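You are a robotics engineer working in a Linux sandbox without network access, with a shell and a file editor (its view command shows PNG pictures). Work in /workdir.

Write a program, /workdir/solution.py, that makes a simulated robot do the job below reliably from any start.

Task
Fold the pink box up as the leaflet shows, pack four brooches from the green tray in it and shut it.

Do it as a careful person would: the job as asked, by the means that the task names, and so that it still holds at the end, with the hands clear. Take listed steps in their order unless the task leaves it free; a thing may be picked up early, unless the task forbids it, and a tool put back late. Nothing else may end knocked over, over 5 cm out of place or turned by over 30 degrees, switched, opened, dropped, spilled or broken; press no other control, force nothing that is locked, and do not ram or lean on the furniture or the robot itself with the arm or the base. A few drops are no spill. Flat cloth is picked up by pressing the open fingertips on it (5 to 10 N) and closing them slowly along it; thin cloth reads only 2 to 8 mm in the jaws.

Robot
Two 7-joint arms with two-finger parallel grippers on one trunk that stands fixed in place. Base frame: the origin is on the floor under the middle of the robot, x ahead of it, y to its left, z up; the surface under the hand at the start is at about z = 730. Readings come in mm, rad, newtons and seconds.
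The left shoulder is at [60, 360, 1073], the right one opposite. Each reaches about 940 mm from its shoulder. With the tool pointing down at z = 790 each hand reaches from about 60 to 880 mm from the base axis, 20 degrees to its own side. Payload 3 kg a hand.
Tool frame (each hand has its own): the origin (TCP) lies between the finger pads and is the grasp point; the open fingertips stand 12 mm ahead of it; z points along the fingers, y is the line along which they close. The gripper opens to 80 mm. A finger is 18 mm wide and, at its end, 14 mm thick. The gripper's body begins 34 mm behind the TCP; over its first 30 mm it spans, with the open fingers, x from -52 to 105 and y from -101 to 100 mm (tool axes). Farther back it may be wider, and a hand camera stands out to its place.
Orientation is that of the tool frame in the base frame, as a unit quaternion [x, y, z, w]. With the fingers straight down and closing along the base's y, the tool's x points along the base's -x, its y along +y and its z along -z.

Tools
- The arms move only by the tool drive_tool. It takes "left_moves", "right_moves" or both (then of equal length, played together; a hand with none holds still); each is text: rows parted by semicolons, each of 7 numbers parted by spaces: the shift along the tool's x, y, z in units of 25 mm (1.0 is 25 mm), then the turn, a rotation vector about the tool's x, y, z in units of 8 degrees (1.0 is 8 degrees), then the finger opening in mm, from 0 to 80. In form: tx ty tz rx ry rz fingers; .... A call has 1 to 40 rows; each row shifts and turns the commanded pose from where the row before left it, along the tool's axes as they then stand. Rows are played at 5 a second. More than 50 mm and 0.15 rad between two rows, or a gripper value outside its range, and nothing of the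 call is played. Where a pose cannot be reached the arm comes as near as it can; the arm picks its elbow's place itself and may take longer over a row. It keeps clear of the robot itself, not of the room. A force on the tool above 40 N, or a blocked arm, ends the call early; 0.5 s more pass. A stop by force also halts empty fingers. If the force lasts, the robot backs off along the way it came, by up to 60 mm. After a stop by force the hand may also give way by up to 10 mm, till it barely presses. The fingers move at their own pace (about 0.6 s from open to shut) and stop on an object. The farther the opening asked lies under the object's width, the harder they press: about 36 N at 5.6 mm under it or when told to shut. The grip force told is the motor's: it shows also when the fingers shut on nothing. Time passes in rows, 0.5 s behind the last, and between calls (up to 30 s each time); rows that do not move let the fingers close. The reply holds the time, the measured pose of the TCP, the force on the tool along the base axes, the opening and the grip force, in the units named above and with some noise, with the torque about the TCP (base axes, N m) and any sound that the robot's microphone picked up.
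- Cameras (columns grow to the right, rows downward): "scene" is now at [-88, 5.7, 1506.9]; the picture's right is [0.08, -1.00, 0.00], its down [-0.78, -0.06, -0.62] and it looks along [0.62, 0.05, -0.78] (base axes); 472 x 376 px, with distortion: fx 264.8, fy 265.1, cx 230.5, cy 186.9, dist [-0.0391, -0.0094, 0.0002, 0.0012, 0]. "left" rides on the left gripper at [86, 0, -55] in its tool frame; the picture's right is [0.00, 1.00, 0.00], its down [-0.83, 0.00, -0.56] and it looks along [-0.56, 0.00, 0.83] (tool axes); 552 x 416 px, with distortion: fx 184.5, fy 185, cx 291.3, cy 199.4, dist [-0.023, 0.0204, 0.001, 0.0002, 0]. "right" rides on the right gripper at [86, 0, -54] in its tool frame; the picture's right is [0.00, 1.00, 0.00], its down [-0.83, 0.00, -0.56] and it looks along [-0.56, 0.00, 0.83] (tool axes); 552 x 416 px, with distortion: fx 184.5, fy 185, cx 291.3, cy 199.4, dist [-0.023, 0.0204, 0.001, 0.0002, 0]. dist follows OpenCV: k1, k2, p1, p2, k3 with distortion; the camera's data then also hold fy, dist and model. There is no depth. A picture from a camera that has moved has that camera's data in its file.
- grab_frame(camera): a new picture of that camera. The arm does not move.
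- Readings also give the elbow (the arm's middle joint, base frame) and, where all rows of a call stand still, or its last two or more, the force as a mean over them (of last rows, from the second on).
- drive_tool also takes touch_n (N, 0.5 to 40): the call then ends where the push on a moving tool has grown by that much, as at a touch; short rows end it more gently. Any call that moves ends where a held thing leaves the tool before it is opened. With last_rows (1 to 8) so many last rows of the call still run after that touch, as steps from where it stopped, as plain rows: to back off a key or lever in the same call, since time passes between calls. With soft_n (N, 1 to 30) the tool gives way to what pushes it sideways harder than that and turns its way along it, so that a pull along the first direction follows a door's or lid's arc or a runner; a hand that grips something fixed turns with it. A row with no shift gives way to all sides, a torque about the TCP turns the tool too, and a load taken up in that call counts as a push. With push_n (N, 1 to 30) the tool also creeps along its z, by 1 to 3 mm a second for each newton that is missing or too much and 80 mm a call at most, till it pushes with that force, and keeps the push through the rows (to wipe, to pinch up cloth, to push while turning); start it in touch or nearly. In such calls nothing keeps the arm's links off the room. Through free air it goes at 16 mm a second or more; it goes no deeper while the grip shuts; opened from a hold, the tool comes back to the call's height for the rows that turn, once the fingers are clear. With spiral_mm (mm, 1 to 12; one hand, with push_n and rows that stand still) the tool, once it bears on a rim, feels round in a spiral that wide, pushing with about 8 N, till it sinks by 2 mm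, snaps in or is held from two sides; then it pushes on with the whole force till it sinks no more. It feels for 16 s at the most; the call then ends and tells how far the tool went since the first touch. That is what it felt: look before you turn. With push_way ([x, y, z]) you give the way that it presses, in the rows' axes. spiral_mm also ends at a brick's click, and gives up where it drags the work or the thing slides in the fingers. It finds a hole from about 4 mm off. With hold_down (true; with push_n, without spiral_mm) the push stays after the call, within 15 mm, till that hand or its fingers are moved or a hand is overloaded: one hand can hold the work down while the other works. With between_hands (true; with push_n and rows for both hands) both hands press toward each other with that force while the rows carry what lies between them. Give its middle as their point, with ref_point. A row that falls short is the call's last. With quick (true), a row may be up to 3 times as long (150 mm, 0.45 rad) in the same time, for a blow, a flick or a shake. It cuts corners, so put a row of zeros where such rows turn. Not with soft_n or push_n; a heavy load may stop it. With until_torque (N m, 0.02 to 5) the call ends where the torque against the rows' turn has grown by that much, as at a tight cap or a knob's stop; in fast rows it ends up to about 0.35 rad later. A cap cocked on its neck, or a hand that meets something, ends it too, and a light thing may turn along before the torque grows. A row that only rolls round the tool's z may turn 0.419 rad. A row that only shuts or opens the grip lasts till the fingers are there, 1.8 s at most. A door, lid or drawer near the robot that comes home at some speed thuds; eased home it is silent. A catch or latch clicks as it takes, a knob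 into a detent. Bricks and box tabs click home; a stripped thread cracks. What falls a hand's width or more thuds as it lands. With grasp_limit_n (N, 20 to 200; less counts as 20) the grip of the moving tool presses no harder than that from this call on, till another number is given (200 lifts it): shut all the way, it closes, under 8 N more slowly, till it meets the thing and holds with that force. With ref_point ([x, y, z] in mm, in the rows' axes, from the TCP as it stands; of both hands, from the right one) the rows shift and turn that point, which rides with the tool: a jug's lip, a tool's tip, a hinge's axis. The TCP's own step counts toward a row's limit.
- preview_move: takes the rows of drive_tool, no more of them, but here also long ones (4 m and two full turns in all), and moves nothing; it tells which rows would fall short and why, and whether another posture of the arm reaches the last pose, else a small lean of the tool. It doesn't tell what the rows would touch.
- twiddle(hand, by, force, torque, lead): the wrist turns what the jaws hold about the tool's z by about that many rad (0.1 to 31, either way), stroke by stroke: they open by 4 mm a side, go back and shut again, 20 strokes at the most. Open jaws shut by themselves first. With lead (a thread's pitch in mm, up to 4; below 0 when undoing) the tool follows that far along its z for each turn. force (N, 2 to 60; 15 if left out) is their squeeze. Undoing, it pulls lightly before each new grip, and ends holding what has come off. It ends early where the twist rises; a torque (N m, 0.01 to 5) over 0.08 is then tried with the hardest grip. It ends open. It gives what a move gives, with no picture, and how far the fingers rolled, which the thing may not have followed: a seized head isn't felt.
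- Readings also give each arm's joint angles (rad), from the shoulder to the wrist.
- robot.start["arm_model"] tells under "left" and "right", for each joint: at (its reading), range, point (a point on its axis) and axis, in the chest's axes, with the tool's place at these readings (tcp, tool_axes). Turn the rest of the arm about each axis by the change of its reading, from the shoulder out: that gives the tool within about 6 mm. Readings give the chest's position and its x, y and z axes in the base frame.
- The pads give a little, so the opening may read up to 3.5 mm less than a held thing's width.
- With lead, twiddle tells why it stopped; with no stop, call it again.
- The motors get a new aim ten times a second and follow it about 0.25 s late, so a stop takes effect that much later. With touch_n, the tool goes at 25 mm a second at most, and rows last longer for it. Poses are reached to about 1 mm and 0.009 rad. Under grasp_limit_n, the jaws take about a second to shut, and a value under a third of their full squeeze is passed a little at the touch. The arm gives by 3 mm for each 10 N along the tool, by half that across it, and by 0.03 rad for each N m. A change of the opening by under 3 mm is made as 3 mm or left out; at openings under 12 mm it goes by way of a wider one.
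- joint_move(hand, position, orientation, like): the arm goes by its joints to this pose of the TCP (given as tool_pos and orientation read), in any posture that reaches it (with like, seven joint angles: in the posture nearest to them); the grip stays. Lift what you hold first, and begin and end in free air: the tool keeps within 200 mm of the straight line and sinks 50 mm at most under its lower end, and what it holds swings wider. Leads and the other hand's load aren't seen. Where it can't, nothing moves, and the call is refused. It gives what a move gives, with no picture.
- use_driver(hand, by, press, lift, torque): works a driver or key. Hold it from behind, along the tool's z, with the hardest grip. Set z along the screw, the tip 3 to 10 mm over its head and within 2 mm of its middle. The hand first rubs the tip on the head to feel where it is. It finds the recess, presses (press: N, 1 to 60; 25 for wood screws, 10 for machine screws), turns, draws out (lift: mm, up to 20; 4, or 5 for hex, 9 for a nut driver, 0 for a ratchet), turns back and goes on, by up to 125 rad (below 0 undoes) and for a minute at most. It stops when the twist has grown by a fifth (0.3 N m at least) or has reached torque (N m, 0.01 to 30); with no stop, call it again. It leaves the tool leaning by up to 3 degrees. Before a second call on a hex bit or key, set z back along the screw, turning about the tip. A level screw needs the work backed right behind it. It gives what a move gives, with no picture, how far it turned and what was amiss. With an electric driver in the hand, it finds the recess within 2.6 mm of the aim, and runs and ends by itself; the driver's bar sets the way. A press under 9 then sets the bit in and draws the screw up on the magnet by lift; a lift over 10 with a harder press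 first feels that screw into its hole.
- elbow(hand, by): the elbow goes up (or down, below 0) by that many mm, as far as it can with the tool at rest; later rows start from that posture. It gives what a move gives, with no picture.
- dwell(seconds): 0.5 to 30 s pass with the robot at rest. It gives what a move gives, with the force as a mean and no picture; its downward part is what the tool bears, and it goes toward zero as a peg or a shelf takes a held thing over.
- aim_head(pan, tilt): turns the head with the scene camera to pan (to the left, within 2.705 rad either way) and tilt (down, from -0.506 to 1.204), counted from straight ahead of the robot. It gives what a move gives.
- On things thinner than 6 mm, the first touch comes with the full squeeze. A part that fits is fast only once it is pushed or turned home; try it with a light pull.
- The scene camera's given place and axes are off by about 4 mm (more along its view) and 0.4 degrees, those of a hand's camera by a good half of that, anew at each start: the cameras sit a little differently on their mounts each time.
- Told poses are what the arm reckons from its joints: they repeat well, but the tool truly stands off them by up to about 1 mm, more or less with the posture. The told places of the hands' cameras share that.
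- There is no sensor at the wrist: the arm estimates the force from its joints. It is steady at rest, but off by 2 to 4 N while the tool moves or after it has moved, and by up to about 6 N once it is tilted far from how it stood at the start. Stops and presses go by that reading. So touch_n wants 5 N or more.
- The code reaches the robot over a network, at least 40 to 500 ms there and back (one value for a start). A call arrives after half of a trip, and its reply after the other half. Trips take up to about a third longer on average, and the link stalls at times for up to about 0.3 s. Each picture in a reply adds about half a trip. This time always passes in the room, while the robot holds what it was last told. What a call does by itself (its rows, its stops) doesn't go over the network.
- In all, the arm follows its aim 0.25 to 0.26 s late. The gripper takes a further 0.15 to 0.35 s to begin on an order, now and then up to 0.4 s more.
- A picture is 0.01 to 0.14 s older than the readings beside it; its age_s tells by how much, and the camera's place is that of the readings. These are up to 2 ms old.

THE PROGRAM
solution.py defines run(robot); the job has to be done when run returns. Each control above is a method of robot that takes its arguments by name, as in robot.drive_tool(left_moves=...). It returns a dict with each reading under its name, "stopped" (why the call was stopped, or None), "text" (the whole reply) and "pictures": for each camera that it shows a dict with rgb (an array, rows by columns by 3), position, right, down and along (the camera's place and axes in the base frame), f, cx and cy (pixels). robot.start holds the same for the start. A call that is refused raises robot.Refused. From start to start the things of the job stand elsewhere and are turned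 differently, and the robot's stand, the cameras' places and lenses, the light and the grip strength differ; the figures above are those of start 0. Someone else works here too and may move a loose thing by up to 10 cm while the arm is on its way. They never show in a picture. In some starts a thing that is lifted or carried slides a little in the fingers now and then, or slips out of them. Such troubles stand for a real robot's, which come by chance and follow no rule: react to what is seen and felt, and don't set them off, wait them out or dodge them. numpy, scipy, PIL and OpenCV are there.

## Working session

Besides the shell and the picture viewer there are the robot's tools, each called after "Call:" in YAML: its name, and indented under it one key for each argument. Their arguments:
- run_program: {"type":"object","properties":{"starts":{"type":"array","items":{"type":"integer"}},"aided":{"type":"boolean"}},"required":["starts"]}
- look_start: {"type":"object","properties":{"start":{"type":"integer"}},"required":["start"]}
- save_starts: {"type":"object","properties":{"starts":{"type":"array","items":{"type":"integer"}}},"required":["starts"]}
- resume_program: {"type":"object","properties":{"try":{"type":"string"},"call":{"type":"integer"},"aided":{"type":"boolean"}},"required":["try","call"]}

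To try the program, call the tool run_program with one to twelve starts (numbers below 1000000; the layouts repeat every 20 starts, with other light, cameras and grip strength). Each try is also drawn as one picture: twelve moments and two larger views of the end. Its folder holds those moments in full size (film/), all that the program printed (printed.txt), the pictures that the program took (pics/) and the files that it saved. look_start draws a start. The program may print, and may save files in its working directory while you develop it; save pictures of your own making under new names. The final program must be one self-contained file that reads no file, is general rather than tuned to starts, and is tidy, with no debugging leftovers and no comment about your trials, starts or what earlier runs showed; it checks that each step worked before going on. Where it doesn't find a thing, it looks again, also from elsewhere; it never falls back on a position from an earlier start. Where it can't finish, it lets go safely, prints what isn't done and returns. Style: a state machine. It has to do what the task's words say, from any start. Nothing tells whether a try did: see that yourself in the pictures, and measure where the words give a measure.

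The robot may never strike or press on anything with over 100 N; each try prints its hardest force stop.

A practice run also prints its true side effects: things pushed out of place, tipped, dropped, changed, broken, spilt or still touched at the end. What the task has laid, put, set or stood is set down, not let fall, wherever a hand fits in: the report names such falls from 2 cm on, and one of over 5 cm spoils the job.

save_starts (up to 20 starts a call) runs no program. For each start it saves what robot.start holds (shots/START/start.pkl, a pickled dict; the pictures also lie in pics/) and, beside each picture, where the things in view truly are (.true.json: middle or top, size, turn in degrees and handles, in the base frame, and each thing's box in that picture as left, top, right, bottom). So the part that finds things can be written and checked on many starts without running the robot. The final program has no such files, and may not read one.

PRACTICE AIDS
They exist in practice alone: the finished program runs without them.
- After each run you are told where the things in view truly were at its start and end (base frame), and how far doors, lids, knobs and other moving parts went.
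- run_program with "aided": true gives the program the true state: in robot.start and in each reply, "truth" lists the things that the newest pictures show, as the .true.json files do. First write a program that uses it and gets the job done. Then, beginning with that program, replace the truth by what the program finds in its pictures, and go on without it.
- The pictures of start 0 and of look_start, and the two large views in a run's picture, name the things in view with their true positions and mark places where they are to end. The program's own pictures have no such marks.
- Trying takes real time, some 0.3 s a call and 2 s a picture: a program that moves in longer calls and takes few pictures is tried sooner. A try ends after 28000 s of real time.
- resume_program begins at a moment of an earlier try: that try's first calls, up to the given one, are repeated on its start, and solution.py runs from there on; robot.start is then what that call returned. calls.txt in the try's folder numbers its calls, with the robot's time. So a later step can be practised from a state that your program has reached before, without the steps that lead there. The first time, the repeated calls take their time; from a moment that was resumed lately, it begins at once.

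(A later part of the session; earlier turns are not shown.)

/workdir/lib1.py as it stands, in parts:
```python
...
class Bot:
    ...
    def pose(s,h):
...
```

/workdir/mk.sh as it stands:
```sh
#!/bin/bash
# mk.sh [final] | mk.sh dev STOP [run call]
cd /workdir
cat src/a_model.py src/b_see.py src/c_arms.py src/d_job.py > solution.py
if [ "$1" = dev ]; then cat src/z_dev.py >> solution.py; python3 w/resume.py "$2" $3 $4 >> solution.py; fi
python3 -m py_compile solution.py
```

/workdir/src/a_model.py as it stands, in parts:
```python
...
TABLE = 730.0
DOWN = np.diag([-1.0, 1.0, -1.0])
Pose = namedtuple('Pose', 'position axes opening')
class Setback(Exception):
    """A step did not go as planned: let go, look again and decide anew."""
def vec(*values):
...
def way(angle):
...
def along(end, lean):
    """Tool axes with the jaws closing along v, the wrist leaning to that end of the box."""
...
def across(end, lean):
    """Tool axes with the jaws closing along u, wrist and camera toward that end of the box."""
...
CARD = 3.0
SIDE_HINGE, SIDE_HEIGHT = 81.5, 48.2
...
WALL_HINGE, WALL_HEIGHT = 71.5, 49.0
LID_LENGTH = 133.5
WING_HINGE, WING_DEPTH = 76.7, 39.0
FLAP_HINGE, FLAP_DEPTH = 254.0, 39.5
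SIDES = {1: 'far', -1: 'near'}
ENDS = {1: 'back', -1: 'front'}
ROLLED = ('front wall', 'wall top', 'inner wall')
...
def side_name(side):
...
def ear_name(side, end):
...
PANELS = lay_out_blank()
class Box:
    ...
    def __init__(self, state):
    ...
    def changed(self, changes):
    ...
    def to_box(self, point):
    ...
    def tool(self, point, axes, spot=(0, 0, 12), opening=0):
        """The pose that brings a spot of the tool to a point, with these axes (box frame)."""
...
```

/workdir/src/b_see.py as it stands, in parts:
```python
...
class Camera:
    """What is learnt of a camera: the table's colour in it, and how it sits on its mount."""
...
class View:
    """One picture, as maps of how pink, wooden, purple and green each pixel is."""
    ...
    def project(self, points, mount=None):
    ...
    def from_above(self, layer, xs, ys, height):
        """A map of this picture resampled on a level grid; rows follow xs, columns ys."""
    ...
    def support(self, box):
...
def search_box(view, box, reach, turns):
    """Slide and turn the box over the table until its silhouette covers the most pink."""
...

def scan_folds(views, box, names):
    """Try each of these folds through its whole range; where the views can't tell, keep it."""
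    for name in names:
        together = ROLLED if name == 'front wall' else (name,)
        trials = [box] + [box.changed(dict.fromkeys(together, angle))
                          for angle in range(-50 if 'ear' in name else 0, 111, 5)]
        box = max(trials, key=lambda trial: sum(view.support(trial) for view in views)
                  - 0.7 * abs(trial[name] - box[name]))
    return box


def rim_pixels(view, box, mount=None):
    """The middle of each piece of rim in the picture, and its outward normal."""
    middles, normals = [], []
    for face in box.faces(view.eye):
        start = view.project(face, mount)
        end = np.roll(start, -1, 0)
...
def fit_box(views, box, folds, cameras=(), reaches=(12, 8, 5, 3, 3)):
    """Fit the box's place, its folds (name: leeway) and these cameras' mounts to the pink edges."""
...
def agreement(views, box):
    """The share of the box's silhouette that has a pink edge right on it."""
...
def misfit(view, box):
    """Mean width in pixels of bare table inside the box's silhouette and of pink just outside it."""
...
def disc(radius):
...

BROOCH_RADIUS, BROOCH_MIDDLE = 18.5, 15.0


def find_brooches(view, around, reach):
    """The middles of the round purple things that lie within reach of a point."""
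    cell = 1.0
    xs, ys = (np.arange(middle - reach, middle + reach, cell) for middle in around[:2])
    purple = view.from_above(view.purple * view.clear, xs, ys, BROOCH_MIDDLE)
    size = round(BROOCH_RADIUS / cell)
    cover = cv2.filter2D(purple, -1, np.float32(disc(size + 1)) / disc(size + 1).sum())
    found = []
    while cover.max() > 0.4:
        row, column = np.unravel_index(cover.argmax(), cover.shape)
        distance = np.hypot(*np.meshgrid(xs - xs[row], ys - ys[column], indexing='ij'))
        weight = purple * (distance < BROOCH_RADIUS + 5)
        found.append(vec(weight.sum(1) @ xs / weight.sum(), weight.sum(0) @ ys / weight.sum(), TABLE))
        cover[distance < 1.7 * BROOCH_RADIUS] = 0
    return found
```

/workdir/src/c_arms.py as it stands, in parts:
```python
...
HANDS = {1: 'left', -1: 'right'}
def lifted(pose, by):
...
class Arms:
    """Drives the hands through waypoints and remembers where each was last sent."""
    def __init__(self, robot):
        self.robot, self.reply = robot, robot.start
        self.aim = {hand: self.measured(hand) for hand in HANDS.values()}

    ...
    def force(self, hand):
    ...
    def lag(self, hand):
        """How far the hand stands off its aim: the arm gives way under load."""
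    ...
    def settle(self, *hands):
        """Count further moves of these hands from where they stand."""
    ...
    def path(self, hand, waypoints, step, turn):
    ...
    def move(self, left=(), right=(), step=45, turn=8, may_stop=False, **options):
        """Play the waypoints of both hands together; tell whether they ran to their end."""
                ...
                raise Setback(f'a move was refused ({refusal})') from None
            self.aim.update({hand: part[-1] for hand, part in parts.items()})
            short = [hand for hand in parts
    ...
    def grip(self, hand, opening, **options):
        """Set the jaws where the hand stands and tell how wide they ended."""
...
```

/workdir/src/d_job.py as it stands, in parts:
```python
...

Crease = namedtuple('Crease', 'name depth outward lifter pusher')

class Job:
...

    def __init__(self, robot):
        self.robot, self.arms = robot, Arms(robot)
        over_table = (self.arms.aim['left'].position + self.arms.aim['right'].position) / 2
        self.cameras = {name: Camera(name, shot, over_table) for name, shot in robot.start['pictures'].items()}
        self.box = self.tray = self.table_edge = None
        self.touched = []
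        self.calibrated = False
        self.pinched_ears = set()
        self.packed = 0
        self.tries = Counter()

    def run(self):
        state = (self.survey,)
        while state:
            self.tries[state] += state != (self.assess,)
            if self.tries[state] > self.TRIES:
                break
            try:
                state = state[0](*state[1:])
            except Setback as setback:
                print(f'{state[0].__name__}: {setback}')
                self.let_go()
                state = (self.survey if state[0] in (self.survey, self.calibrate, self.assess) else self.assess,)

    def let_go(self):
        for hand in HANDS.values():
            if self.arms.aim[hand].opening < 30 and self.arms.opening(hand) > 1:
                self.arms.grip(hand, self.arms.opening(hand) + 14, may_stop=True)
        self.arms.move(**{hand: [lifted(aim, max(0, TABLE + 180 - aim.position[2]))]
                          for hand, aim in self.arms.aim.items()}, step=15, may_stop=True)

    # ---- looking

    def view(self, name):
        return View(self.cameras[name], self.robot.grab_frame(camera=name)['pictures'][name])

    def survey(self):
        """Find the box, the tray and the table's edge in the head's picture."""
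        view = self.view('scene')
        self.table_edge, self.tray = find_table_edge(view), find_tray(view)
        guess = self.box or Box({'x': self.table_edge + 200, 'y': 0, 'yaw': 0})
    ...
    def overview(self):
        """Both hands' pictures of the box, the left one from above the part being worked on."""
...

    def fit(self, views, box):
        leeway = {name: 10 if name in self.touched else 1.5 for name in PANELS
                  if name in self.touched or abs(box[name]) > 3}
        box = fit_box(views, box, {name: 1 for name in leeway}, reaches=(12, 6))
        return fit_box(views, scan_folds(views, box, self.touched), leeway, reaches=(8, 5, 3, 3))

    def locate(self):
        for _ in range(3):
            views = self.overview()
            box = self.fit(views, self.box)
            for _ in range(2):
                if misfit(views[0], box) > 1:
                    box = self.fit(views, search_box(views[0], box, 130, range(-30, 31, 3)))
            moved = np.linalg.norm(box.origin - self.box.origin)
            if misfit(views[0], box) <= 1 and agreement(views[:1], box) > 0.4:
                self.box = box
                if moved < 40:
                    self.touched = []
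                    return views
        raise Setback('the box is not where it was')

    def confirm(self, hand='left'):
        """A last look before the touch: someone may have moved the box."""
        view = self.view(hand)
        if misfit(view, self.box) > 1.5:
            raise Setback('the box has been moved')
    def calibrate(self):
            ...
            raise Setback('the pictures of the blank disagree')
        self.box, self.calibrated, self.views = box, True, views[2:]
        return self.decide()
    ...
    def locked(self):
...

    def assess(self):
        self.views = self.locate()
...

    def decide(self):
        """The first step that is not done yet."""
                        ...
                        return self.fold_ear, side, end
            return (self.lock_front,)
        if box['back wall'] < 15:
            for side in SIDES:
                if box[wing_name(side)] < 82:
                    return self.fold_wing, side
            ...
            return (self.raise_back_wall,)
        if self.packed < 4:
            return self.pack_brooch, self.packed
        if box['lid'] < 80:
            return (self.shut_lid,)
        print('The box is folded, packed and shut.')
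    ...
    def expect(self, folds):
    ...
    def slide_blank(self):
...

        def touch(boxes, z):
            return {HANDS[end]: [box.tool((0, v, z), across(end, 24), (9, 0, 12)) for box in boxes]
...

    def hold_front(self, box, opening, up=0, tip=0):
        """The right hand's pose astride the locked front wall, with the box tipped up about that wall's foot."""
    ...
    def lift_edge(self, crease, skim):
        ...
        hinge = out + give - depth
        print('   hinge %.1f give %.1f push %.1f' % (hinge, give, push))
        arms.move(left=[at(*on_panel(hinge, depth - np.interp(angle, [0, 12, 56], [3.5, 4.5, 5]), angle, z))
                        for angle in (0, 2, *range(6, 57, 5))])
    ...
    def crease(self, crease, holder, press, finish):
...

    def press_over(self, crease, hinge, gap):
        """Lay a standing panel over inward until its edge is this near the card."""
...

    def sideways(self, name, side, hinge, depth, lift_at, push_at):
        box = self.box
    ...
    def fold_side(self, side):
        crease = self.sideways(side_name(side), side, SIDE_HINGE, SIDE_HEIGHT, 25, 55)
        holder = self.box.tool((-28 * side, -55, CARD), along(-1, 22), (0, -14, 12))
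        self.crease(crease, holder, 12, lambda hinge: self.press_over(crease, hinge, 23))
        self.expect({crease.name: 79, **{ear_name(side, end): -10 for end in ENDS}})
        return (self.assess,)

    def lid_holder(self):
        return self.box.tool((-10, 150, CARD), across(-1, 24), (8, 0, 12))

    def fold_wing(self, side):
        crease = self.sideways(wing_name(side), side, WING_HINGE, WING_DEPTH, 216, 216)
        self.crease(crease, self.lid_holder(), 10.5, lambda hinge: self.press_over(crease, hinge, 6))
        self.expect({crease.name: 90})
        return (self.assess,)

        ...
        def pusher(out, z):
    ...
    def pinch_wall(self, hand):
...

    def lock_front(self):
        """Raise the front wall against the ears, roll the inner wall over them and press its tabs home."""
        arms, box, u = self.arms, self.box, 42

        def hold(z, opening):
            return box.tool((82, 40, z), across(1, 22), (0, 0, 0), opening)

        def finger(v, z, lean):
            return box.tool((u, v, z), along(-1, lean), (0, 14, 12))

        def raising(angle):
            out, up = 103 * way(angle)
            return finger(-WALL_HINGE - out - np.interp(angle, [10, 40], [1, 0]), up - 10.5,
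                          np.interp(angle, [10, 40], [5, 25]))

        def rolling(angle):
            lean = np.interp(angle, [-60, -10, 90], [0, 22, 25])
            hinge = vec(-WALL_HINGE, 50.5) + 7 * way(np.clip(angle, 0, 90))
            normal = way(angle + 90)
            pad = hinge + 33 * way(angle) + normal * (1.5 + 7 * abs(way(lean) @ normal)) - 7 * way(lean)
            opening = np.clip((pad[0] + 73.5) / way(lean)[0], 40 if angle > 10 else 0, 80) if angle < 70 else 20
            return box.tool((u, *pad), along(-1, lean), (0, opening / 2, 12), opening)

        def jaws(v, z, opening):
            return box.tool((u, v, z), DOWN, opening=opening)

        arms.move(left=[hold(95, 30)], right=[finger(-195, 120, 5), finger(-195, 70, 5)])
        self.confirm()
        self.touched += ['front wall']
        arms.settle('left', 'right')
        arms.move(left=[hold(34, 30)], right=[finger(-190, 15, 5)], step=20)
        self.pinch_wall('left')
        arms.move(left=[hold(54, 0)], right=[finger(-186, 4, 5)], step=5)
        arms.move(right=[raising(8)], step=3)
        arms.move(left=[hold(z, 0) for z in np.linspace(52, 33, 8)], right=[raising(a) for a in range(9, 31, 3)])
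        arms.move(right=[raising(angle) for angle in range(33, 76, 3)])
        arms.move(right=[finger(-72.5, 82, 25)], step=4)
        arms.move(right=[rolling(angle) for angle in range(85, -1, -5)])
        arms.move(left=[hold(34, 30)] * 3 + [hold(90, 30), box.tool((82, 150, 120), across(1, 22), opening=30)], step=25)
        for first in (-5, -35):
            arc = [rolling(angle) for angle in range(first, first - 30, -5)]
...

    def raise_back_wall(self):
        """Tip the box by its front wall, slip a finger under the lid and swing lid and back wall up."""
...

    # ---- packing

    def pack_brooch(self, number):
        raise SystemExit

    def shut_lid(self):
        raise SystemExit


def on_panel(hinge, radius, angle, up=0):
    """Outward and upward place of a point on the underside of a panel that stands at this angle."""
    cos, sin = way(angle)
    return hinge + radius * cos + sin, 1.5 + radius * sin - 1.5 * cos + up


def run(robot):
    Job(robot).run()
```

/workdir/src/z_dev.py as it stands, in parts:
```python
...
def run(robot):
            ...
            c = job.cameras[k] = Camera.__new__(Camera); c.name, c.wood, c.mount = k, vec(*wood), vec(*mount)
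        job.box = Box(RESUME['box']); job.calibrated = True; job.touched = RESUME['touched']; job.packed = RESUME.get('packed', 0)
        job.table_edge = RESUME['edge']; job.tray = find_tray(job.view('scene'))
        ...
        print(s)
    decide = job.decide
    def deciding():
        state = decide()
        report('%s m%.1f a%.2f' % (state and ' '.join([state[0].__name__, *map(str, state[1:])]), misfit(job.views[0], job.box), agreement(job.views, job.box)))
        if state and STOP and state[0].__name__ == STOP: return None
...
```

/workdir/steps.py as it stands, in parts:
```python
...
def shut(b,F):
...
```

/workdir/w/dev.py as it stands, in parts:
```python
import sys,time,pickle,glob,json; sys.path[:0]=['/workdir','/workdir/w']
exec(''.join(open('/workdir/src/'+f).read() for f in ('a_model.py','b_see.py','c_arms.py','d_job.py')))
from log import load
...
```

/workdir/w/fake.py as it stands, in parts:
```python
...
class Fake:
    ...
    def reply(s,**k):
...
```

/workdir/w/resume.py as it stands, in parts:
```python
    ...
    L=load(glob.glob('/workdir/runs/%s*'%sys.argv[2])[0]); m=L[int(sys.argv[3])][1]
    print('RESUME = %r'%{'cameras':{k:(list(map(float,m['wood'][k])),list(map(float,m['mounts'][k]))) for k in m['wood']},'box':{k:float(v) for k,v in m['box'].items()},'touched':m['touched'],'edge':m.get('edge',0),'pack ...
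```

```bash
cd /workdir; python3 - <<'E'
import re
def sub(f,a,b,cnt=1):
    s=open(f).read(); assert s.count(a)>=1,(f,a); open(f,'w').write(s.replace(a,b,cnt))
def between(f,a,b,new):
    s=open(f).read(); i=s.index(a); j=s.index(b,i); open(f,'w').write(s[:i]+new+s[j:])
A,B,C,D=['src/'+x for x in ('a_model.py','b_see.py','c_arms.py','d_job.py')]
sub(C,"self.robot, self.reply = robot, robot.start\n","self.robot, self.reply, self.clicks = robot, robot.start, 0\n")
sub(C,"            self.aim.update({hand: part[-1]","            self.clicks += str(self.reply.get('heard')).count('click')\n            self.aim.update({hand: part[-1]")

between(B,"def scan_folds","def rim_pixels",'''def scan_folds(views, box, names):
    """Try each of these folds through its whole range; where the views can't tell, keep it."""
    for name in names:
        if name == ROLLED[0]:
            trials = [dict(zip(ROLLED, angle * vec(*shares))) for angle in range(0, 91, 10)
                      for shares in ((1, 1, 1), (1, 1, 0.2), (1, 0.3, 0.2))]
        elif name not in ROLLED:
            trials = [{name: angle} for angle in range(-50 if 'ear' in name else 0, 111, 5)]
        else:
            continue
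        box = max(map(box.changed, [{}, *trials]), key=lambda trial: sum(view.support(trial) for view in views)
                  - 0.7 * abs(trial[name] - box[name]))
    return box


''')
s=open(B).read(); s=s[:s.index("BROOCH_RADIUS, BROOCH_MIDDLE")]+'''BROOCH_RADIUS, BROOCH_MIDDLE = 18.5, 15.0


def find_brooches(view, around, reach):
    """The places of the purple things of a brooch's size within reach of a point, the nearest first."""
    cell = 1.5
    xs, ys = (np.arange(middle - reach, middle + reach, cell) for middle in around[:2])
    purple = view.from_above(view.purple * view.clear, xs, ys, BROOCH_MIDDLE)
    cover, wide = (cv2.filter2D(purple, -1, np.float32(shape) / shape.sum())
                   for shape in (disc(round(BROOCH_RADIUS / cell)), disc(round(50 / cell))))
    cover[wide > 0.7] = 0
    found = []
    while cover.max() > 0.5:
        row, column = np.unravel_index(cover.argmax(), cover.shape)
        place = vec(xs[row], ys[column], TABLE)
        for _ in range(4):
            distance = np.hypot(*np.meshgrid(xs - place[0], ys - place[1], indexing='ij'))
            weight = purple * (distance < BROOCH_RADIUS + 5)
            place[:2] = weight.sum(1) @ xs / weight.sum(), weight.sum(0) @ ys / weight.sum()
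        found.append(place)
        cover[row, column] = cover[distance < 1.7 * BROOCH_RADIUS] = 0
    return sorted(found, key=lambda place: np.linalg.norm(place[:2] - around[:2]))


'''
open(B,'w').write(s)

between(D,"    def __init__(self, robot):","    # ---- looking",'''    def __init__(self, robot):
        self.robot, self.arms = robot, Arms(robot)
        over_table = (self.arms.aim['left'].position + self.arms.aim['right'].position) / 2
        self.cameras = {name: Camera(name, shot, over_table) for name, shot in robot.start['pictures'].items()}
        self.box = self.tray = self.table_edge = None
        self.calibrated = False
        self.touched, self.packed = [], []
        self.tries = Counter()

    def run(self):
        state = (self.survey,)
        while state:
            self.tries[state] += state[0] != self.assess
            if self.tries[state] > self.TRIES:
                return self.give_up()
            try:
                state = state[0](*state[1:])
            except Setback as setback:
                print(f'{state[0].__name__}: {setback}')
                self.let_go()
                state = (self.survey if state[0] in (self.survey, self.calibrate, self.assess) else self.assess,)

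    def let_go(self):
        """Set down what is carried, open the jaws and raise both hands."""
        arms = self.arms
        try:
            if self.holds_brooch():
                aim = arms.aim['right']
                arms.move(right=[lifted(aim, TABLE + 19 - aim.position[2])], step=4, touch_n=8, may_stop=True)
            for hand in HANDS.values():
                if arms.aim[hand].opening < 30 and arms.opening(hand) > 1:
                    arms.grip(hand, 48 if self.holds_brooch() else min(80, 3 * arms.opening(hand) + 20), may_stop=True)
            arms.move(**{hand: [lifted(aim, max(0, TABLE + 200 - aim.position[2]))]
                         for hand, aim in arms.aim.items()}, step=15, may_stop=True)
        except Setback as setback:
            print(f'let_go: {setback}')

    def give_up(self):
        self.let_go()
        steps = (('the box is not folded up', self.box and self.locked() and self.box['back wall'] > 15),
                 (f'only {len(self.packed)} of {BROOCHES} brooches are packed', len(self.packed) >= BROOCHES),
                 ('the lid is not shut', self.box and self.shut()))
        print('Not done:', '; '.join(what for what, done in steps if not done))

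''')
sub(D,"Crease = namedtuple(","BROOCHES = 4\nCrease = namedtuple(")
sub(D,"self.box, self.calibrated, self.views = box, True, views[2:]","self.box, self.calibrated = box, True")
between(D,"    def assess(self):","    def decide(self):",'''    def shut(self):
        return self.box['back wall'] > 80 and self.box['lid'] > 80

    def assess(self):
        views = self.locate()
        if self.locked() and self.box['lid'] < 30:
            self.packed = self.brooches_inside(views[0])
        return self.decide()

''')
sub(D,"""        if self.packed < 4:
            return self.pack_brooch, self.packed
        if box['lid'] < 80:
""","""        if len(self.packed) < BROOCHES:
            return self.fetch_brooch, len(self.packed)
        if not self.shut():
""")
between(D,"        def touch(boxes, z):","    def hold_front",'''        def touch(boxes, z, deeper=(0, 0)):
            return {HANDS[end]: [box.tool((0, v, z - more), across(end, 24), (9, 0, 12)) for box in boxes]
                    for end, v, more in zip(HANDS, (190, -150), deeper)}

        arms.move(**touch(places[:1], 70))
        self.confirm()
        arms.move(**touch(places[:1], 11), step=20)
        arms.settle('left', 'right')
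        arms.move(**touch(places[:1], -1), step=3)
        deeper = [np.clip(4 - arms.force(hand)[2] / 5 - arms.lag(hand)[2] / 2, -2, 3) for hand in HANDS.values()]
        arms.move(**touch(places, -1, deeper), may_stop=True)
        self.box = min(places, key=lambda box: sum(np.linalg.norm(poses[0].position - arms.aim[hand].position)
                                                   for hand, poses in touch([box], 0).items()))
        arms.move(**{hand: [lifted(aim, 95)] for hand, aim in arms.aim.items()}, step=20)
        return (self.assess,)

''')
sub(D,"        print('   hinge %.1f give %.1f push %.1f' % (hinge, give, push))\n","")
between(D,"    def press_over(self","    def sideways",'')
between(D,"        holder = self.box.tool((-28 * side","    def lid_holder",'''        holder = self.box.tool((-28 * side, -55, CARD), along(-1, 22), (0, -14, 12))

        def finish(hinge):
            arc = [crease.pusher(*on_panel(hinge, np.interp(angle, [90, 140], [37, 42]), angle))
                   for angle in range(80, 151, 5)]
            self.arms.move(left=arc + arc[-1:])
            self.arms.move(left=[*arc[-3::-2], crease.pusher(hinge + 25, 45), crease.pusher(hinge + 25, 90)], step=12)

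        self.crease(crease, holder, 12, finish)
        self.expect({crease.name: 79, **{ear_name(side, end): -10 for end in ENDS}})
        return (self.assess,)

''')
sub(D,"""        self.crease(crease, self.lid_holder(), 10.5, lambda hinge: self.press_over(crease, hinge, 6))
""","""        depth, z = WING_DEPTH, 0.66 * WING_DEPTH

        def finish(hinge):
            for step, points in ((5, [(0, z), (-depth / 2, z), (-depth - 3, z - 3)]),
                                 (3, [(-depth - 3, 6)]),
                                 (10, [(-depth - 3, z), (-depth / 2, depth), (0, depth + 12), (0, 90)])):
                self.arms.move(left=[crease.pusher(hinge + out, up) for out, up in points], step=step)

        self.crease(crease, self.lid_holder(), 10.5, finish)
""")
between(D,"    def lock_front(self):","    def raise_back_wall",'''    def lock_front(self):
        """Raise the front wall against the ears, roll the inner wall over them and press its tabs home."""
        self.arms.clicks = 0
        if self.box['wall top'] + self.box['inner wall'] < 80:
            self.raise_front_wall()
        else:
            self.right_front_wall()
        self.roll_inner_wall()
        self.expect(dict.fromkeys(ROLLED, 90))
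        self.box = self.box.changed({**{side_name(side): 89 for side in SIDES},
                                     **{ear_name(side, -1): 90 for side in SIDES}})
        return self.press_tabs(),

    def rolling(self, angle):
        """One finger lays the inner wall over to this slope, while the other backs the front wall."""
        lean, normal = np.interp(angle, [-60, -10, 90], [0, 22, 25]), way(angle + 90)
        hinge = vec(-WALL_HINGE, 50.5) + 7 * way(np.clip(angle, 0, 90))
        pad = (hinge + np.interp(angle, [-60, -15], [44.5, 33]) * way(angle)
               + normal * (1.5 + 7 * abs(way(lean) @ normal)) - 7 * way(lean))
        opening = np.clip((pad[0] + 73.5) / way(lean)[0], 40 if angle > 10 else 0, 80) if angle < 70 else 20
        return self.box.tool((TAB, *pad), along(-1, lean), (0, opening / 2, 12), opening)

    def raise_front_wall(self):
        """Tip the box by its far side, slip a finger under the front wall and swing that up."""
        arms, box = self.arms, self.box

        def hold(z, opening):
            return box.tool((82, 40, z), across(1, 22), (0, 0, 0), opening)

        def finger(v, z, lean):
            return box.tool((TAB, v, z), along(-1, lean), (0, 14, 12))

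        def raising(angle):
            out, up = 103 * way(angle)
            return finger(-WALL_HINGE - out - np.interp(angle, [10, 40], [1, 0]), up - 10.5,
                          np.interp(angle, [10, 40], [5, 25]))

        arms.move(left=[hold(95, 30)], right=[finger(-195, 120, 5), finger(-195, 70, 5)])
        self.confirm()
        self.touched += ROLLED
        arms.settle('left', 'right')
        arms.move(left=[hold(34, 30)], right=[finger(-190, 15, 5)], step=20)
        self.pinch_wall('left')
        arms.move(left=[hold(54, 0)], right=[finger(-186, 4, 5)], step=5)
        arms.move(right=[raising(8)], step=3)
        arms.move(left=[hold(z, 0) for z in np.linspace(52, 33, 8)], right=[raising(a) for a in range(9, 31, 3)])
        arms.move(right=[raising(angle) for angle in range(33, 76, 3)])
        arms.move(right=[finger(-72.5, 82, 25)], step=4)
        arms.move(right=[self.rolling(angle) for angle in range(85, -1, -5)])
        arms.move(left=[hold(34, 30)] * 3 + [hold(90, 30), box.tool((82, 150, 120), across(1, 22), opening=30)], step=25)

    def right_front_wall(self):
        """Push a front wall that is already curled over back upright, against the other hand's hold."""
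        arms, box = self.arms, self.box

        def hold(z, opening):
            return box.tool((82, 40, z), across(1, 22), (0, 0, 0), opening)

        def finger(v, z):
            return box.tool((TAB, v, z), along(-1, 25), (0, -31, 12), 62)

        arms.move(left=[hold(95, 30)], right=[finger(-115, 120), finger(-115, 80)])
        self.confirm()
        self.touched += ROLLED
        arms.settle('left', 'right')
        arms.move(left=[hold(34, 30)], right=[finger(-115, 40)], step=20)
        self.pinch_wall('left')
        arms.move(right=[finger(-90, 40), finger(-73.5, 38), self.rolling(0)], step=4)
        arms.move(left=[hold(34, 30)] * 3 + [hold(90, 30), box.tool((82, 150, 120), across(1, 22), opening=30)], step=25)

    def over_tab(self, v, z, opening):
        return self.box.tool((TAB, v, z), DOWN, opening=opening)

    def roll_inner_wall(self):
        """Swing the inner wall down and squeeze it against the front wall; its tabs slide over the base."""
        arms, jaws = self.arms, self.over_tab
        for first in (-5, -35):
            arc = [self.rolling(angle) for angle in range(first, first - 30, -5)]
            if not arms.move(right=arc, may_stop=True):
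                arms.move(right=arc[-1:], step=5)
        for z in (15, 10, 9):
            arms.move(right=[jaws(-68, z, 0)] * 4, step=3, may_stop=True)
            print('   roll opening', arms.opening('right'))
            if 7 < arms.opening('right') < 10.7:
                return arms.move(right=[jaws(-68, z, 40)] * 3 + [jaws(-68, 75, 40)], step=15)
            arms.move(right=[jaws(-62, z, 22)] * 4 + [jaws(-62, 10, 22)], step=3, may_stop=True)
        arms.grip('right', 70, may_stop=True)
        raise Setback('the inner wall did not come upright')

    def press_tabs(self):
        """Press on the wall's top until both tabs have clicked into the base."""
        arms, jaws = self.arms, self.over_tab
        arms.move(right=[jaws(-66, 75, 0)] * 3 + [jaws(-66, 58, 0)], step=10)
        for z in (42, 38):
            arms.move(right=[jaws(-66, z, 0)], step=2)
            print('   press', arms.force('right'), arms.clicks)
            if arms.clicks >= 2:
                break
        arms.move(right=[jaws(-66, 58, 0), jaws(-66, 110, 0)], step=15)
        return self.assess

''')
sub(A,"LID_LENGTH = 133.5\n","TAB = 42.0\nLID_LENGTH = 133.5\n")
between(D,"    # ---- packing","def on_panel",'''    # ---- packing

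    def is_inside(self, place):
        u, v, _ = self.box.to_box(place)
        return abs(u) < SIDE_HINGE and abs(v) < WALL_HINGE

    def brooches_inside(self, view):
        return [self.box.to_box(place)[:2] for place in find_brooches(view, self.box.origin, 110)
                if self.is_inside(place)]

    def holds_brooch(self):
        return self.arms.aim['right'].opening < 10 and 26 < self.arms.opening('right') < 43

    def loose_brooch(self):
        """Look down on the tray, and failing that round about it, for a brooch that is not in the box."""
        tray = vec(*self.tray.mean(0), TABLE)
        for over in (tray, (tray + self.box.origin) / 2, self.box.origin, tray - vec(0, 120, 0)):
            self.arms.move(right=[fingers_down(over, 190, 56)])
            for name, reach in (('right', 220), ('scene', 300)):
                for place in find_brooches(self.view(name), over, reach):
                    if not self.is_inside(place) and place[0] > self.table_edge:
                        return place
        raise Setback('no loose brooch is in sight')

    def fetch_brooch(self, number):
        arms = self.arms
        arms.move(left=[self.box.tool((0, 330, 210), across(1, 0))])
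        place = self.loose_brooch()
        for _ in range(3):
            arms.move(right=[fingers_down(place, 62, 56)])
            aimed = place
            place = next((seen for seen in find_brooches(self.view('right'), aimed, 130) if not self.is_inside(seen)), None)
            if place is None or np.linalg.norm(place - aimed) < 10:
                break
        if place is None or np.linalg.norm(place - aimed) >= 10:
            raise Setback('the brooch is not where it was')
        arms.settle('right')
        arms.move(right=[fingers_down(place, 40, 56), fingers_down(place, 11, 56)], step=12)
        arms.grip('right', 0)
        arms.move(right=[fingers_down(place, 42, 0)], step=12)
        if not self.holds_brooch():
            raise Setback('the brooch is not between the jaws')
        return self.stow_brooch, number

    def free_place(self):
        """A place in the box, and the tool's axes there, with room for a brooch and both fingers."""
        sideways = [(0, 33), (0, -22)] + [(u, v) for u in (0, -24, 24) for v in range(-28, 34, 10)]
        lengthways = [(u, v) for v in (5, -8) for u in (44, -44, 22, -22)]
        places = [(vec(*at), across(-1, 0)) for at in sideways[:2]] + [(vec(*at), DOWN) for at in lengthways]
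        places += [(vec(*at), across(-1, 0)) for at in sideways[2:]]

        def room(place):
            at, finger = place[0], 31 * place[1][:2, 1]
            return min([2] + [np.linalg.norm(other - spot) - BROOCH_RADIUS - size for other in self.packed
                              for spot, size in ((at, BROOCH_RADIUS), (at + finger, 10), (at - finger, 10))])

        return max(places, key=room)

    def stow_brooch(self, number):
        """Carry the brooch low up to the box, lift it over the front wall and set it down inside."""
        arms, (at, axes) = self.arms, self.free_place()

        def carry(*waypoints, step=30):
            arms.move(right=[self.box.tool(point, axes) for point in waypoints], step=step)
            if not self.holds_brooch():
                raise Setback('the brooch has slipped out')

        if self.box.to_box(arms.aim['right'].position)[1] < -140:
            carry((at[0], -125, 42), (at[0], -115, 70))
        else:
            arms.move(right=[lifted(arms.aim['right'], 30)], step=15)
        for _ in range(2):
            carry((*at, 70))
            view = self.view('right')
            if misfit(view, self.box) < 1.5:
                break
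            self.box = self.fit([view], search_box(view, self.box, 130, range(-30, 31, 3)))
        arms.settle('right')
        carry((*at, 20), step=15)
        arms.move(right=[self.box.tool((*at, 9.5), axes)], step=4)
        arms.grip('right', 46)
        arms.move(right=[lifted(arms.aim['right'], 70)], step=20)
        return (self.assess,)

    # ---- shutting

    def shut_lid(self):
        """The left hand swings the lid over; the right one steadies the box, then tucks the flap in."""
        arms, box = self.arms, self.box
        foot = vec(WALL_HINGE, 1.5)
        hinge = foot + WALL_HEIGHT * way(89)

        def swing(angle, radius):
            return box.tool((0, *foot + radius * way(angle)), along(1, 40), (0, -54, 12), 80)

        def push(angle):
            clear = 1.5 + max(0, 14 * way(140 - angle)[1])
            point = hinge + np.interp(angle, [95, 110, 135], [108, 98, 78]) * way(angle) + clear * way(angle - 90)
            return box.tool((6, *point), along(1, 40), (0, -40, 12), 80)

        def straddle(angle):
            back = foot + 40 * way(89) + 1.5 * way(-1)
            depth = 1.5 + (hinge - back) @ way(angle - 90)
            return box.tool((6, *back), along(1, 180 - angle + np.degrees(np.arcsin(depth / 80))), (0, 40, 12), 80)

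        def steady(z, v=-68):
            return box.tool((0, v, z), across(-1, 40), (9, -47, 12), 80)

        def finger(v, z):
            return box.tool((-8, v, z), across(-1, 30), (-9, -47, 12), 80)

        def tuck(angle, fold, radius=24):
            return finger(*hinge + LID_LENGTH * way(angle) + radius * way(angle + fold) + 1.5 * way(angle + fold - 90))

        lead = box['back wall'] + box['lid'] * 0.7 - 9
        arms.move(left=[box.tool((0, 330, 210), along(1, 40), opening=80), swing(lead + 5, 215)],
                  right=[steady(140), steady(75)])
        self.confirm('right')
        self.touched += ['back wall', 'lid']
        arms.settle('left', 'right')
        arms.move(left=[swing(lead, 168)], right=[steady(58)], step=15)
        arms.move(right=[steady(45)], step=3)
        arms.move(left=[swing(angle, np.interp(angle, [27, 60, 80], [168, 162, 160]))
                        for angle in np.arange(88, min(lead, 84), -4)[::-1]])
        arms.move(left=[push(angle) for angle in range(95, 136, 5)], step=10)
        arms.move(left=[straddle(angle) for angle in (140, 144, 148, 150)], step=4)
        arms.move(right=[steady(56), steady(66, -95), finger(-95, 100)], step=10)
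        arms.move(left=[straddle(154)], right=[tuck(152, 60)], step=5)
        arms.move(right=[tuck(152, fold) for fold in range(67, 113, 5)], step=3)
        closing = range(154, 169, 2)
        arms.move(left=[straddle(angle + 2) for angle in closing],
                  right=[tuck(angle, 113, np.interp(angle, [152, 168], [26, 17])) for angle in closing])
        arms.move(right=[finger(-80, 70), finger(-140, 100)], step=8)
        arms.move(left=[straddle(angle) for angle in range(172, 186, 2)], step=2)
        end = arms.aim['left']
        arms.move(left=[end._replace(position=end.position + box.axes @ shift)
                        for shift in (vec(0, 2, 4), vec(0, 4, 8), vec(0, 20, 70))], step=10)
        self.expect({'back wall': 90, 'lid': 92})
        self.box = self.box.changed({'flap': 88})
        return (self.assess,)


def fingers_down(place, height, opening):
    """The pose with the fingertips this high over a place on the table."""
    return Pose(place + vec(0, 0, height + 12), DOWN, opening)


''')
Z='src/z_dev.py'
sub(Z,"job.packed = RESUME.get('packed', 0)","job.packed = []")
sub(Z,"misfit(job.views[0], job.box), agreement(job.views, job.box)))","misfit(seen[0], job.box) if seen else -1, agreement(seen, job.box) if seen else -1))\n        if job.packed: print('    packed', np.array(job.packed).tolist() and np.round(job.packed).tolist())")
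sub(Z,"    decide = job.decide\n","    seen = []; overview = job.overview\n    def overviewing():\n        seen[:] = overview(); return list(seen)\n    job.overview = overviewing\n    decide = job.decide\n")
sub('w/resume.py',",'packed':m.get('packed',0)","")
E
cat w/fake.py | head -60; ./mk.sh dev '' ; python3 w/fake.py 5 | tail -30
```

```text
"""smoke test: ideal arms, synthetic pictures"""
import sys,pickle,copy,os; sys.path[:0]=['/workdir','/workdir/w']
import numpy as np
src=open('/workdir/solution.py').read(); exec(src); os.chdir('/tmp')
class Fake:
    class Refused(Exception): pass
    def __init__(s,i):
        s.start=pickle.load(open('/workdir/shots/%d/start.pkl'%i,'rb')); s.pics=dict(s.start['pictures']); s.t=0; s.trace=[]
        s.pose={h:[vec(*s.start[h+'_tool_pos']),Rotation.from_quat(s.start[h+'_orientation']).as_matrix(),80] for h in ('left','right')}
    def reply(s,**k):
        r={'t':s.t,'stopped':None,'text':'','pictures':{}}
        for h,(p,R,o) in s.pose.items():
            r.update({h+'_tool_pos':p,h+'_orientation':Rotation.from_matrix(R).as_quat(),h+'_opening':max(o,2),h+'_contact_force':np.random.randn(3)*30})
        return {**r,**k}
    def drive_tool(s,**k):
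        for h in s.pose:
            if h+'_moves' in k:
                rows=k[h+'_moves'].split(';'); assert len(rows)<=40
                for row in rows:
                    x=vec(*map(float,row.split())); p,R,_=s.pose[h]
                    assert np.linalg.norm(x[:3])*25<=50 and np.radians(np.linalg.norm(x[3:6])*8)<=0.15 and 0<=x[6]<=80
                    s.pose[h]=[p+R@x[:3]*25,R@Rotation.from_rotvec(np.radians(x[3:6]*8)).as_matrix(),x[6]]
        s.t+=0.2*len(rows)+0.9
        return s.reply()
    def grab_frame(s,camera):
        s.t+=0.5; shot=dict(s.pics[camera])
        if camera!='scene':
            p,R,_=s.pose[camera]; shot.update(position=p+R@vec(86,0,-55),right=R@vec(0,1,0),down=R@vec(-.829,0,-.559),along=R@vec(-.559,0,.829))
            job=sys._getframe().f_back
            while 'self' not in job.f_locals or not isinstance(job.f_locals['self'],Job): job=job.f_back
            job=job.f_locals['self']; m=View(job.cameras[camera],shot).silhouette(job.box)[...,None]
            shot['rgb']=np.uint8(m*vec(190,125,128)+(1-m)*vec(190,152,110))
        return s.reply(pictures={camera:shot})
STOP=''
run(Fake(int(sys.argv[1])))
[139 t255] fold_ear -1 -1 m0.0 a0.98 at 438 159 y0.1 | fs 74/0 fbe 89/0 ffe 72/0 ns 76/0 nbe -10/0 nfe -10/0
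[151 t277] fold_ear -1 1 m0.0 a0.96 at 438 159 y0.1 | fs 73/0 fbe 89/0 ffe 72/0 ns 74/0 nbe -9/0 nfe 74/0
[165 t302] lock_front m0.0 a0.96 at 438 159 y0.1 | fs 73/0 fbe 89/0 ffe 71/0 ns 74/0 nbe 89/0 nfe 74/0
   roll opening 2.0
   roll opening 2.0
   roll opening 2.0
lock_front: the inner wall did not come upright
[190 t357] lock_front m0.0 a0.95 at 438 159 y0.1 | fw 2/0 wt -3/0 iw -2/0 fs 72/0 fbe 89/0 ffe 71/0 ns 73/0 nbe 89/0 nfe 74/0
   roll opening 2.0
   roll opening 2.0
   roll opening 2.0
lock_front: the inner wall did not come upright
[215 t412] lock_front m0.0 a0.95 at 438 158 y0.1 | fw 4/0 wt -4/0 iw -4/0 fs 71/0 fbe 89/0 ffe 71/0 ns 72/0 nbe 89/0 nfe 74/0
   roll opening 2.0
   roll opening 2.0
   roll opening 2.0
lock_front: the inner wall did not come upright
[240 t466] lock_front m0.0 a0.95 at 438 158 y0.1 | fw 6/0 wt -6/0 iw -6/0 fs 70/0 fbe 89/0 ffe 70/0 ns 71/0 nbe 89/0 nfe 74/0
   roll opening 2.0
   roll opening 2.0
   roll opening 2.0
lock_front: the inner wall did not come upright
[265 t521] lock_front m0.0 a0.95 at 438 158 y0.1 | fw 7/0 wt -7/0 iw -8/0 fs 69/0 fbe 89/0 ffe 70/0 ns 70/0 nbe 89/0 nfe 74/0
   roll opening 2.0
   roll opening 2.0
   roll opening 2.0
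lock_front: the inner wall did not come upright
[290 t576] lock_front m0.0 a0.95 at 438 158 y0.2 | fw 8/0 wt -7/0 iw -11/0 fs 68/0 fbe 89/0 ffe 70/0 ns 69/0 nbe 89/0 nfe 74/0
Not done: the box is not folded up; only 0 of 4 brooches are packed; the lid is not shut
{'scene': array([0., 0., 0., 0., 0., 0.]), 'right': array([-0. , -0.1,  1. ,  0. ,  0. , -0. ]), 'left': array([ 0.6, -0. ,  1.2, -0.1,  0.1,  0.1])} 338.0
```

```bash
cd /workdir; python3 - <<'E'
def sub(f,a,b,cnt=1):
    s=open(f).read(); assert s.count(a)>=1,(f,a); open(f,'w').write(s.replace(a,b,cnt))
D='src/d_job.py'
sub(D,"        return self.press_tabs(),\n","        self.press_tabs()\n        return (self.assess,)\n")
sub(D,"        return self.assess\n","")
F='w/fake.py'
sub(F,"    def reply(s,**k):\n","""    def reply(s,**k):
        import inspect; names=[f.function for f in inspect.stack()]
        least=9 if 'roll_inner_wall' in names else 35 if 'fetch_brooch' in names or 'stow_brooch' in names else 2
        if 'stow_brooch' in names and 'grip' in names: s.br[0][:]=s.pose['right'][0]; s.br[0][2]=745; s.br.append(s.br.pop(0))
""")
sub(F,"max(o,2)","max(o,least)")
sub(F,"s.trace=[]","s.trace=[]; s.br=[vec(600+a,-170+b,745) for a in (-37,37) for b in (-37,37)]")
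sub(F,"        return s.reply(pictures","""            v=View(job.cameras[camera],shot); im=np.ascontiguousarray(shot['rgb'])
            for b in s.br: cv2.fillPoly(im,[np.int32(v.project(np.array([b+18*vec(*way(a),0) for a in range(0,360,20)])))],(130,70,170))
            shot['rgb']=im
        return s.reply(pictures""")
E
./mk.sh dev '' ; python3 w/fake.py 5 | tail -22
```

```text
[226 t459] fetch_brooch 0 m0.0 a0.96 at 437 88 y0.0 | fw 80/0 wt 90/0 iw 90/0 bw 36/0 flap 68/0 fs 82/0 fw 86/0 fbe 89/0 ffe 90/0 ns 86/0 nw 88/0 nbe 89/0 nfe 90/0
[245 t490] lock_front m0.0 a0.93 at 437 87 y-0.0 | fw 78/0 wt 90/0 iw 90/0 bw 35/0 flap 68/0 fs 81/0 fw 86/0 fbe 89/0 ffe 90/0 ns 85/0 nw 88/0 nbe 89/0 nfe 90/0
   roll opening 9.0
   press [  8.7 -62.9  11.9] 0
   press [ 17.8  49.8 -25.9] 0
[263 t526] fetch_brooch 1 m0.0 a0.97 at 437 86 y-0.1 | fw 89/0 wt 101/0 iw 91/0 bw 35/0 flap 68/0 fs 88/0 fw 85/0 fbe 89/0 ffe 90/0 ns 89/0 nw 87/0 nbe 88/0 nfe 90/0
    packed [[-0.0, 36.0]]
[282 t557] fetch_brooch 2 m0.0 a0.90 at 436 85 y-0.1 | fw 87/0 wt 102/0 iw 91/0 bw 34/0 flap 68/0 fs 87/0 fw 84/0 fbe 89/0 ffe 90/0 ns 88/0 nw 86/0 nbe 88/0 nfe 90/0
    packed [[-1.0, -21.0], [-0.0, 37.0]]
[301 t588] fetch_brooch 3 m0.0 a0.92 at 436 84 y-0.1 | fw 86/0 wt 102/0 iw 91/0 bw 34/0 flap 68/0 fs 86/0 fw 83/0 fbe 89/0 ffe 90/0 ns 88/0 nw 86/0 nbe 88/0 nfe 90/0
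    packed [[-0.0, -19.0], [-0.0, 38.0], [43.0, 7.0]]
[320 t619] shut_lid m0.0 a0.93 at 436 84 y-0.1 | fw 83/0 wt 102/0 iw 91/0 bw 34/0 flap 68/0 fs 85/0 fw 83/0 fbe 89/0 ffe 90/0 ns 87/0 nw 85/0 nbe 88/0 nfe 90/0
    packed [[-0.0, -19.0], [0.0, 38.0], [43.0, 8.0], [-45.0, 7.0]]
[338 t661] lock_front m0.0 a0.96 at 436 85 y-0.2 | fw 78/0 wt 103/0 iw 91/0 bw 91/0 lid 100/0 flap 88/0 fs 84/0 fw 83/0 fbe 89/0 ffe 90/0 ns 87/0 nw 85/0 nbe 88/0 nfe 90/0
    packed [[-0.0, -19.0], [0.0, 38.0], [43.0, 8.0], [-45.0, 7.0]]
   roll opening 9.0
   press [-31.2 -42.6  27.1] 0
   press [-22.4 -44.2  25.1] 0
The box is folded, packed and shut.
[356 t698] None m0.0 a0.94 at 436 86 y-0.2 | fw 86/0 wt 102/0 iw 93/0 bw 93/0 lid 100/0 flap 88/0 fs 88/0 fw 83/0 fbe 89/0 ffe 90/0 ns 88/0 nw 85/0 nbe 86/0 nfe 90/0
    packed [[-0.0, -19.0], [0.0, 38.0], [43.0, 8.0], [-45.0, 7.0]]
{'scene': array([0., 0., 0., 0., 0., 0.]), 'right': array([-0. , -0.1,  1. ,  0. ,  0. , -0. ]), 'left': array([ 0.6, -0. ,  1.2, -0.1,  0.1,  0.1])} 338.0
```

```bash
cd /workdir; cat > w/ed.py <<'E'
def sub(f,a,b,cnt=1):
    s=open(f).read(); assert s.count(a)>=1,(f,a); open(f,'w').write(s.replace(a,b,cnt))
def between(f,a,b,new):
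    s=open(f).read(); i=s.index(a); j=s.index(b,i); open(f,'w').write(s[:i]+new+s[j:])
A,B,C,D,Z=['/workdir/src/'+x for x in ('a_model.py','b_see.py','c_arms.py','d_job.py','z_dev.py')]
E
python3 - <<'E'
import sys; sys.path.insert(0,'w')
from ed import *
between(D,"    def fit(self","    def confirm",'''    def fit(self, views, box):
        leeway = {name: 10 if name in self.touched else 1.5 for name in PANELS
                  if name in self.touched or abs(box[name]) > 3}
        box = fit_box(views, box, {name: 1 for name in leeway}, reaches=(12, 6))
        box = fit_box(views, scan_folds(views, box, self.touched), leeway, reaches=(8, 5, 3, 3))
        return box.changed({name: self.box[name] for name in PANELS if name not in self.touched})

    def locate(self):
        """Fit the box and the folds that were worked on to new pictures; failing that, all its folds."""
        for _ in range(3):
            views = self.overview()
            box = self.fit(views, self.box)
            for _ in range(2):
                if misfit(views[0], box) > 1:
                    box = self.fit(views, search_box(views[0], box, 130, range(-30, 31, 3)))
            if misfit(views[0], box) > 1 or agreement(views[:1], box) < 0.4:
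                self.touched = list(PANELS)
                continue
            self.box, moved = box, np.linalg.norm(box.origin - self.box.origin)
            if moved < 40:
                self.touched = []
                return views
        raise Setback('the box is not where it was')

''')
sub(D,"        self.press_tabs()\n        return (self.assess,)\n","        return self.press_tabs, 1\n")
sub(D,"""            return (self.lock_front,)
""","""            return (self.lock_front,)
        if self.arms.clicks < 2 and not self.tries[self.press_tabs, -1]:
            return self.press_tabs, -1
""")
between(D,"    def over_tab(","    def roll_inner",'''    def over_tab(self, v, z, opening, side=1):
        return self.box.tool((side * TAB, v, z), DOWN, opening=opening)

''')
between(D,"    def press_tabs","    def raise_back_wall",'''    def press_tabs(self, side):
        """Press on the wall's top, over one of the tabs, until both have clicked into the base."""
        arms = self.arms
        arms.move(right=[self.over_tab(-66, 75, 0, side)] * 3 + [self.over_tab(-66, 58, 0, side)], step=20)
        for z in (42, 38):
            arms.move(right=[self.over_tab(-66, z, 0, side)], step=2)
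            print('   press', arms.force('right'), arms.clicks)
            if arms.clicks >= 2:
                break
        arms.move(right=[self.over_tab(-66, z, 0, side) for z in (58, 110)], step=15)
        return (self.assess,)

''')
sub(Z,"job.packed = []","job.packed = []; job.arms.clicks = 2 * job.locked()")
E
./mk.sh dev '' ; python3 w/fake.py 5 | tail -12; ./mk.sh dev '' 051 164; tail -c 900 solution.py
```

```text
[285 t551] fetch_brooch 1 m0.0 a0.96 at 437 86 y0.3 | fw 86/0 wt 90/0 iw 90/0 bw 35/0 flap 68/0 fs 89/0 fw 89/0 fbe 89/0 ffe 90/0 ns 89/0 nw 89/0 nbe 89/0 nfe 90/0
    packed [[-1.0, 35.0]]
[304 t581] fetch_brooch 2 m0.0 a0.96 at 437 85 y0.3 | fw 86/0 wt 90/0 iw 90/0 bw 35/0 flap 68/0 fs 89/0 fw 89/0 fbe 89/0 ffe 90/0 ns 89/0 nw 89/0 nbe 89/0 nfe 90/0
    packed [[-1.0, -20.0], [-1.0, 37.0]]
[323 t612] fetch_brooch 3 m0.0 a0.96 at 437 83 y0.3 | fw 86/0 wt 90/0 iw 90/0 bw 35/0 flap 68/0 fs 89/0 fw 89/0 fbe 89/0 ffe 90/0 ns 89/0 nw 89/0 nbe 89/0 nfe 90/0
    packed [[-1.0, -18.0], [-0.0, 38.0], [43.0, 7.0]]
[342 t643] shut_lid m0.0 a0.96 at 437 82 y0.3 | fw 86/0 wt 90/0 iw 90/0 bw 35/0 flap 68/0 fs 89/0 fw 89/0 fbe 89/0 ffe 90/0 ns 89/0 nw 89/0 nbe 89/0 nfe 90/0
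    packed [[-0.0, -17.0], [-0.0, 40.0], [43.0, 8.0], [-44.0, 7.0]]
The box is folded, packed and shut.
[360 t686] None m0.0 a0.85 at 437 83 y0.4 | fw 86/0 wt 90/0 iw 90/0 bw 91/0 lid 100/0 flap 88/0 fs 89/0 fw 89/0 fbe 89/0 ffe 90/0 ns 89/0 nw 89/0 nbe 89/0 nfe 90/0
    packed [[-0.0, -17.0], [-0.0, 40.0], [43.0, 8.0], [-44.0, 7.0]]
{'scene': array([0., 0., 0., 0., 0., 0.]), 'right': array([-0. , -0.1,  1. ,  0. ,  0. , -0. ]), 'left': array([ 0.6, -0. ,  1.2, -0.1,  0.1,  0.1])} 338.0
190629959106, -0.29945170879364014], [0.0, 0.0, 0.0, 0.0, 0.0, 0.0]), 'right': ([0.2673400640487671, -0.31013941764831543], [1.5335694787959422, 2.8119347416057257, 5.610874465933729, -0.05261747775549658, -0.20204920161432194, -0.11619819415480824]), 'left': ([0.2192051261663437, -0.27740466594696045], [6.252663706610778, 3.3107036934604146, 1.1899949257795865, 0.2902702422072024, 0.018426314242048304, 0.2896429092030061])}, 'box': {'base': 0.0, 'front wall': 0.0, 'wall top': 0.0, 'inner wall': 0.0, 'back wall': 0.0, 'lid': 0.0, 'flap': 0.0, 'far side': 79.07787129486199, 'far wing': 0.0, 'far back ear': 89.67941705070193, 'far front ear': 81.91929274729655, 'near side': 76.77581752008932, 'near wing': 0.0, 'near back ear': 90.0, 'near front ear': 77.24195079632459, 'x': 457.92094897115675, 'y': 163.9733907777191, 'yaw': -2.668736282470578}, 'touched': ['near back ear'], 'edge': 338.0}
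```

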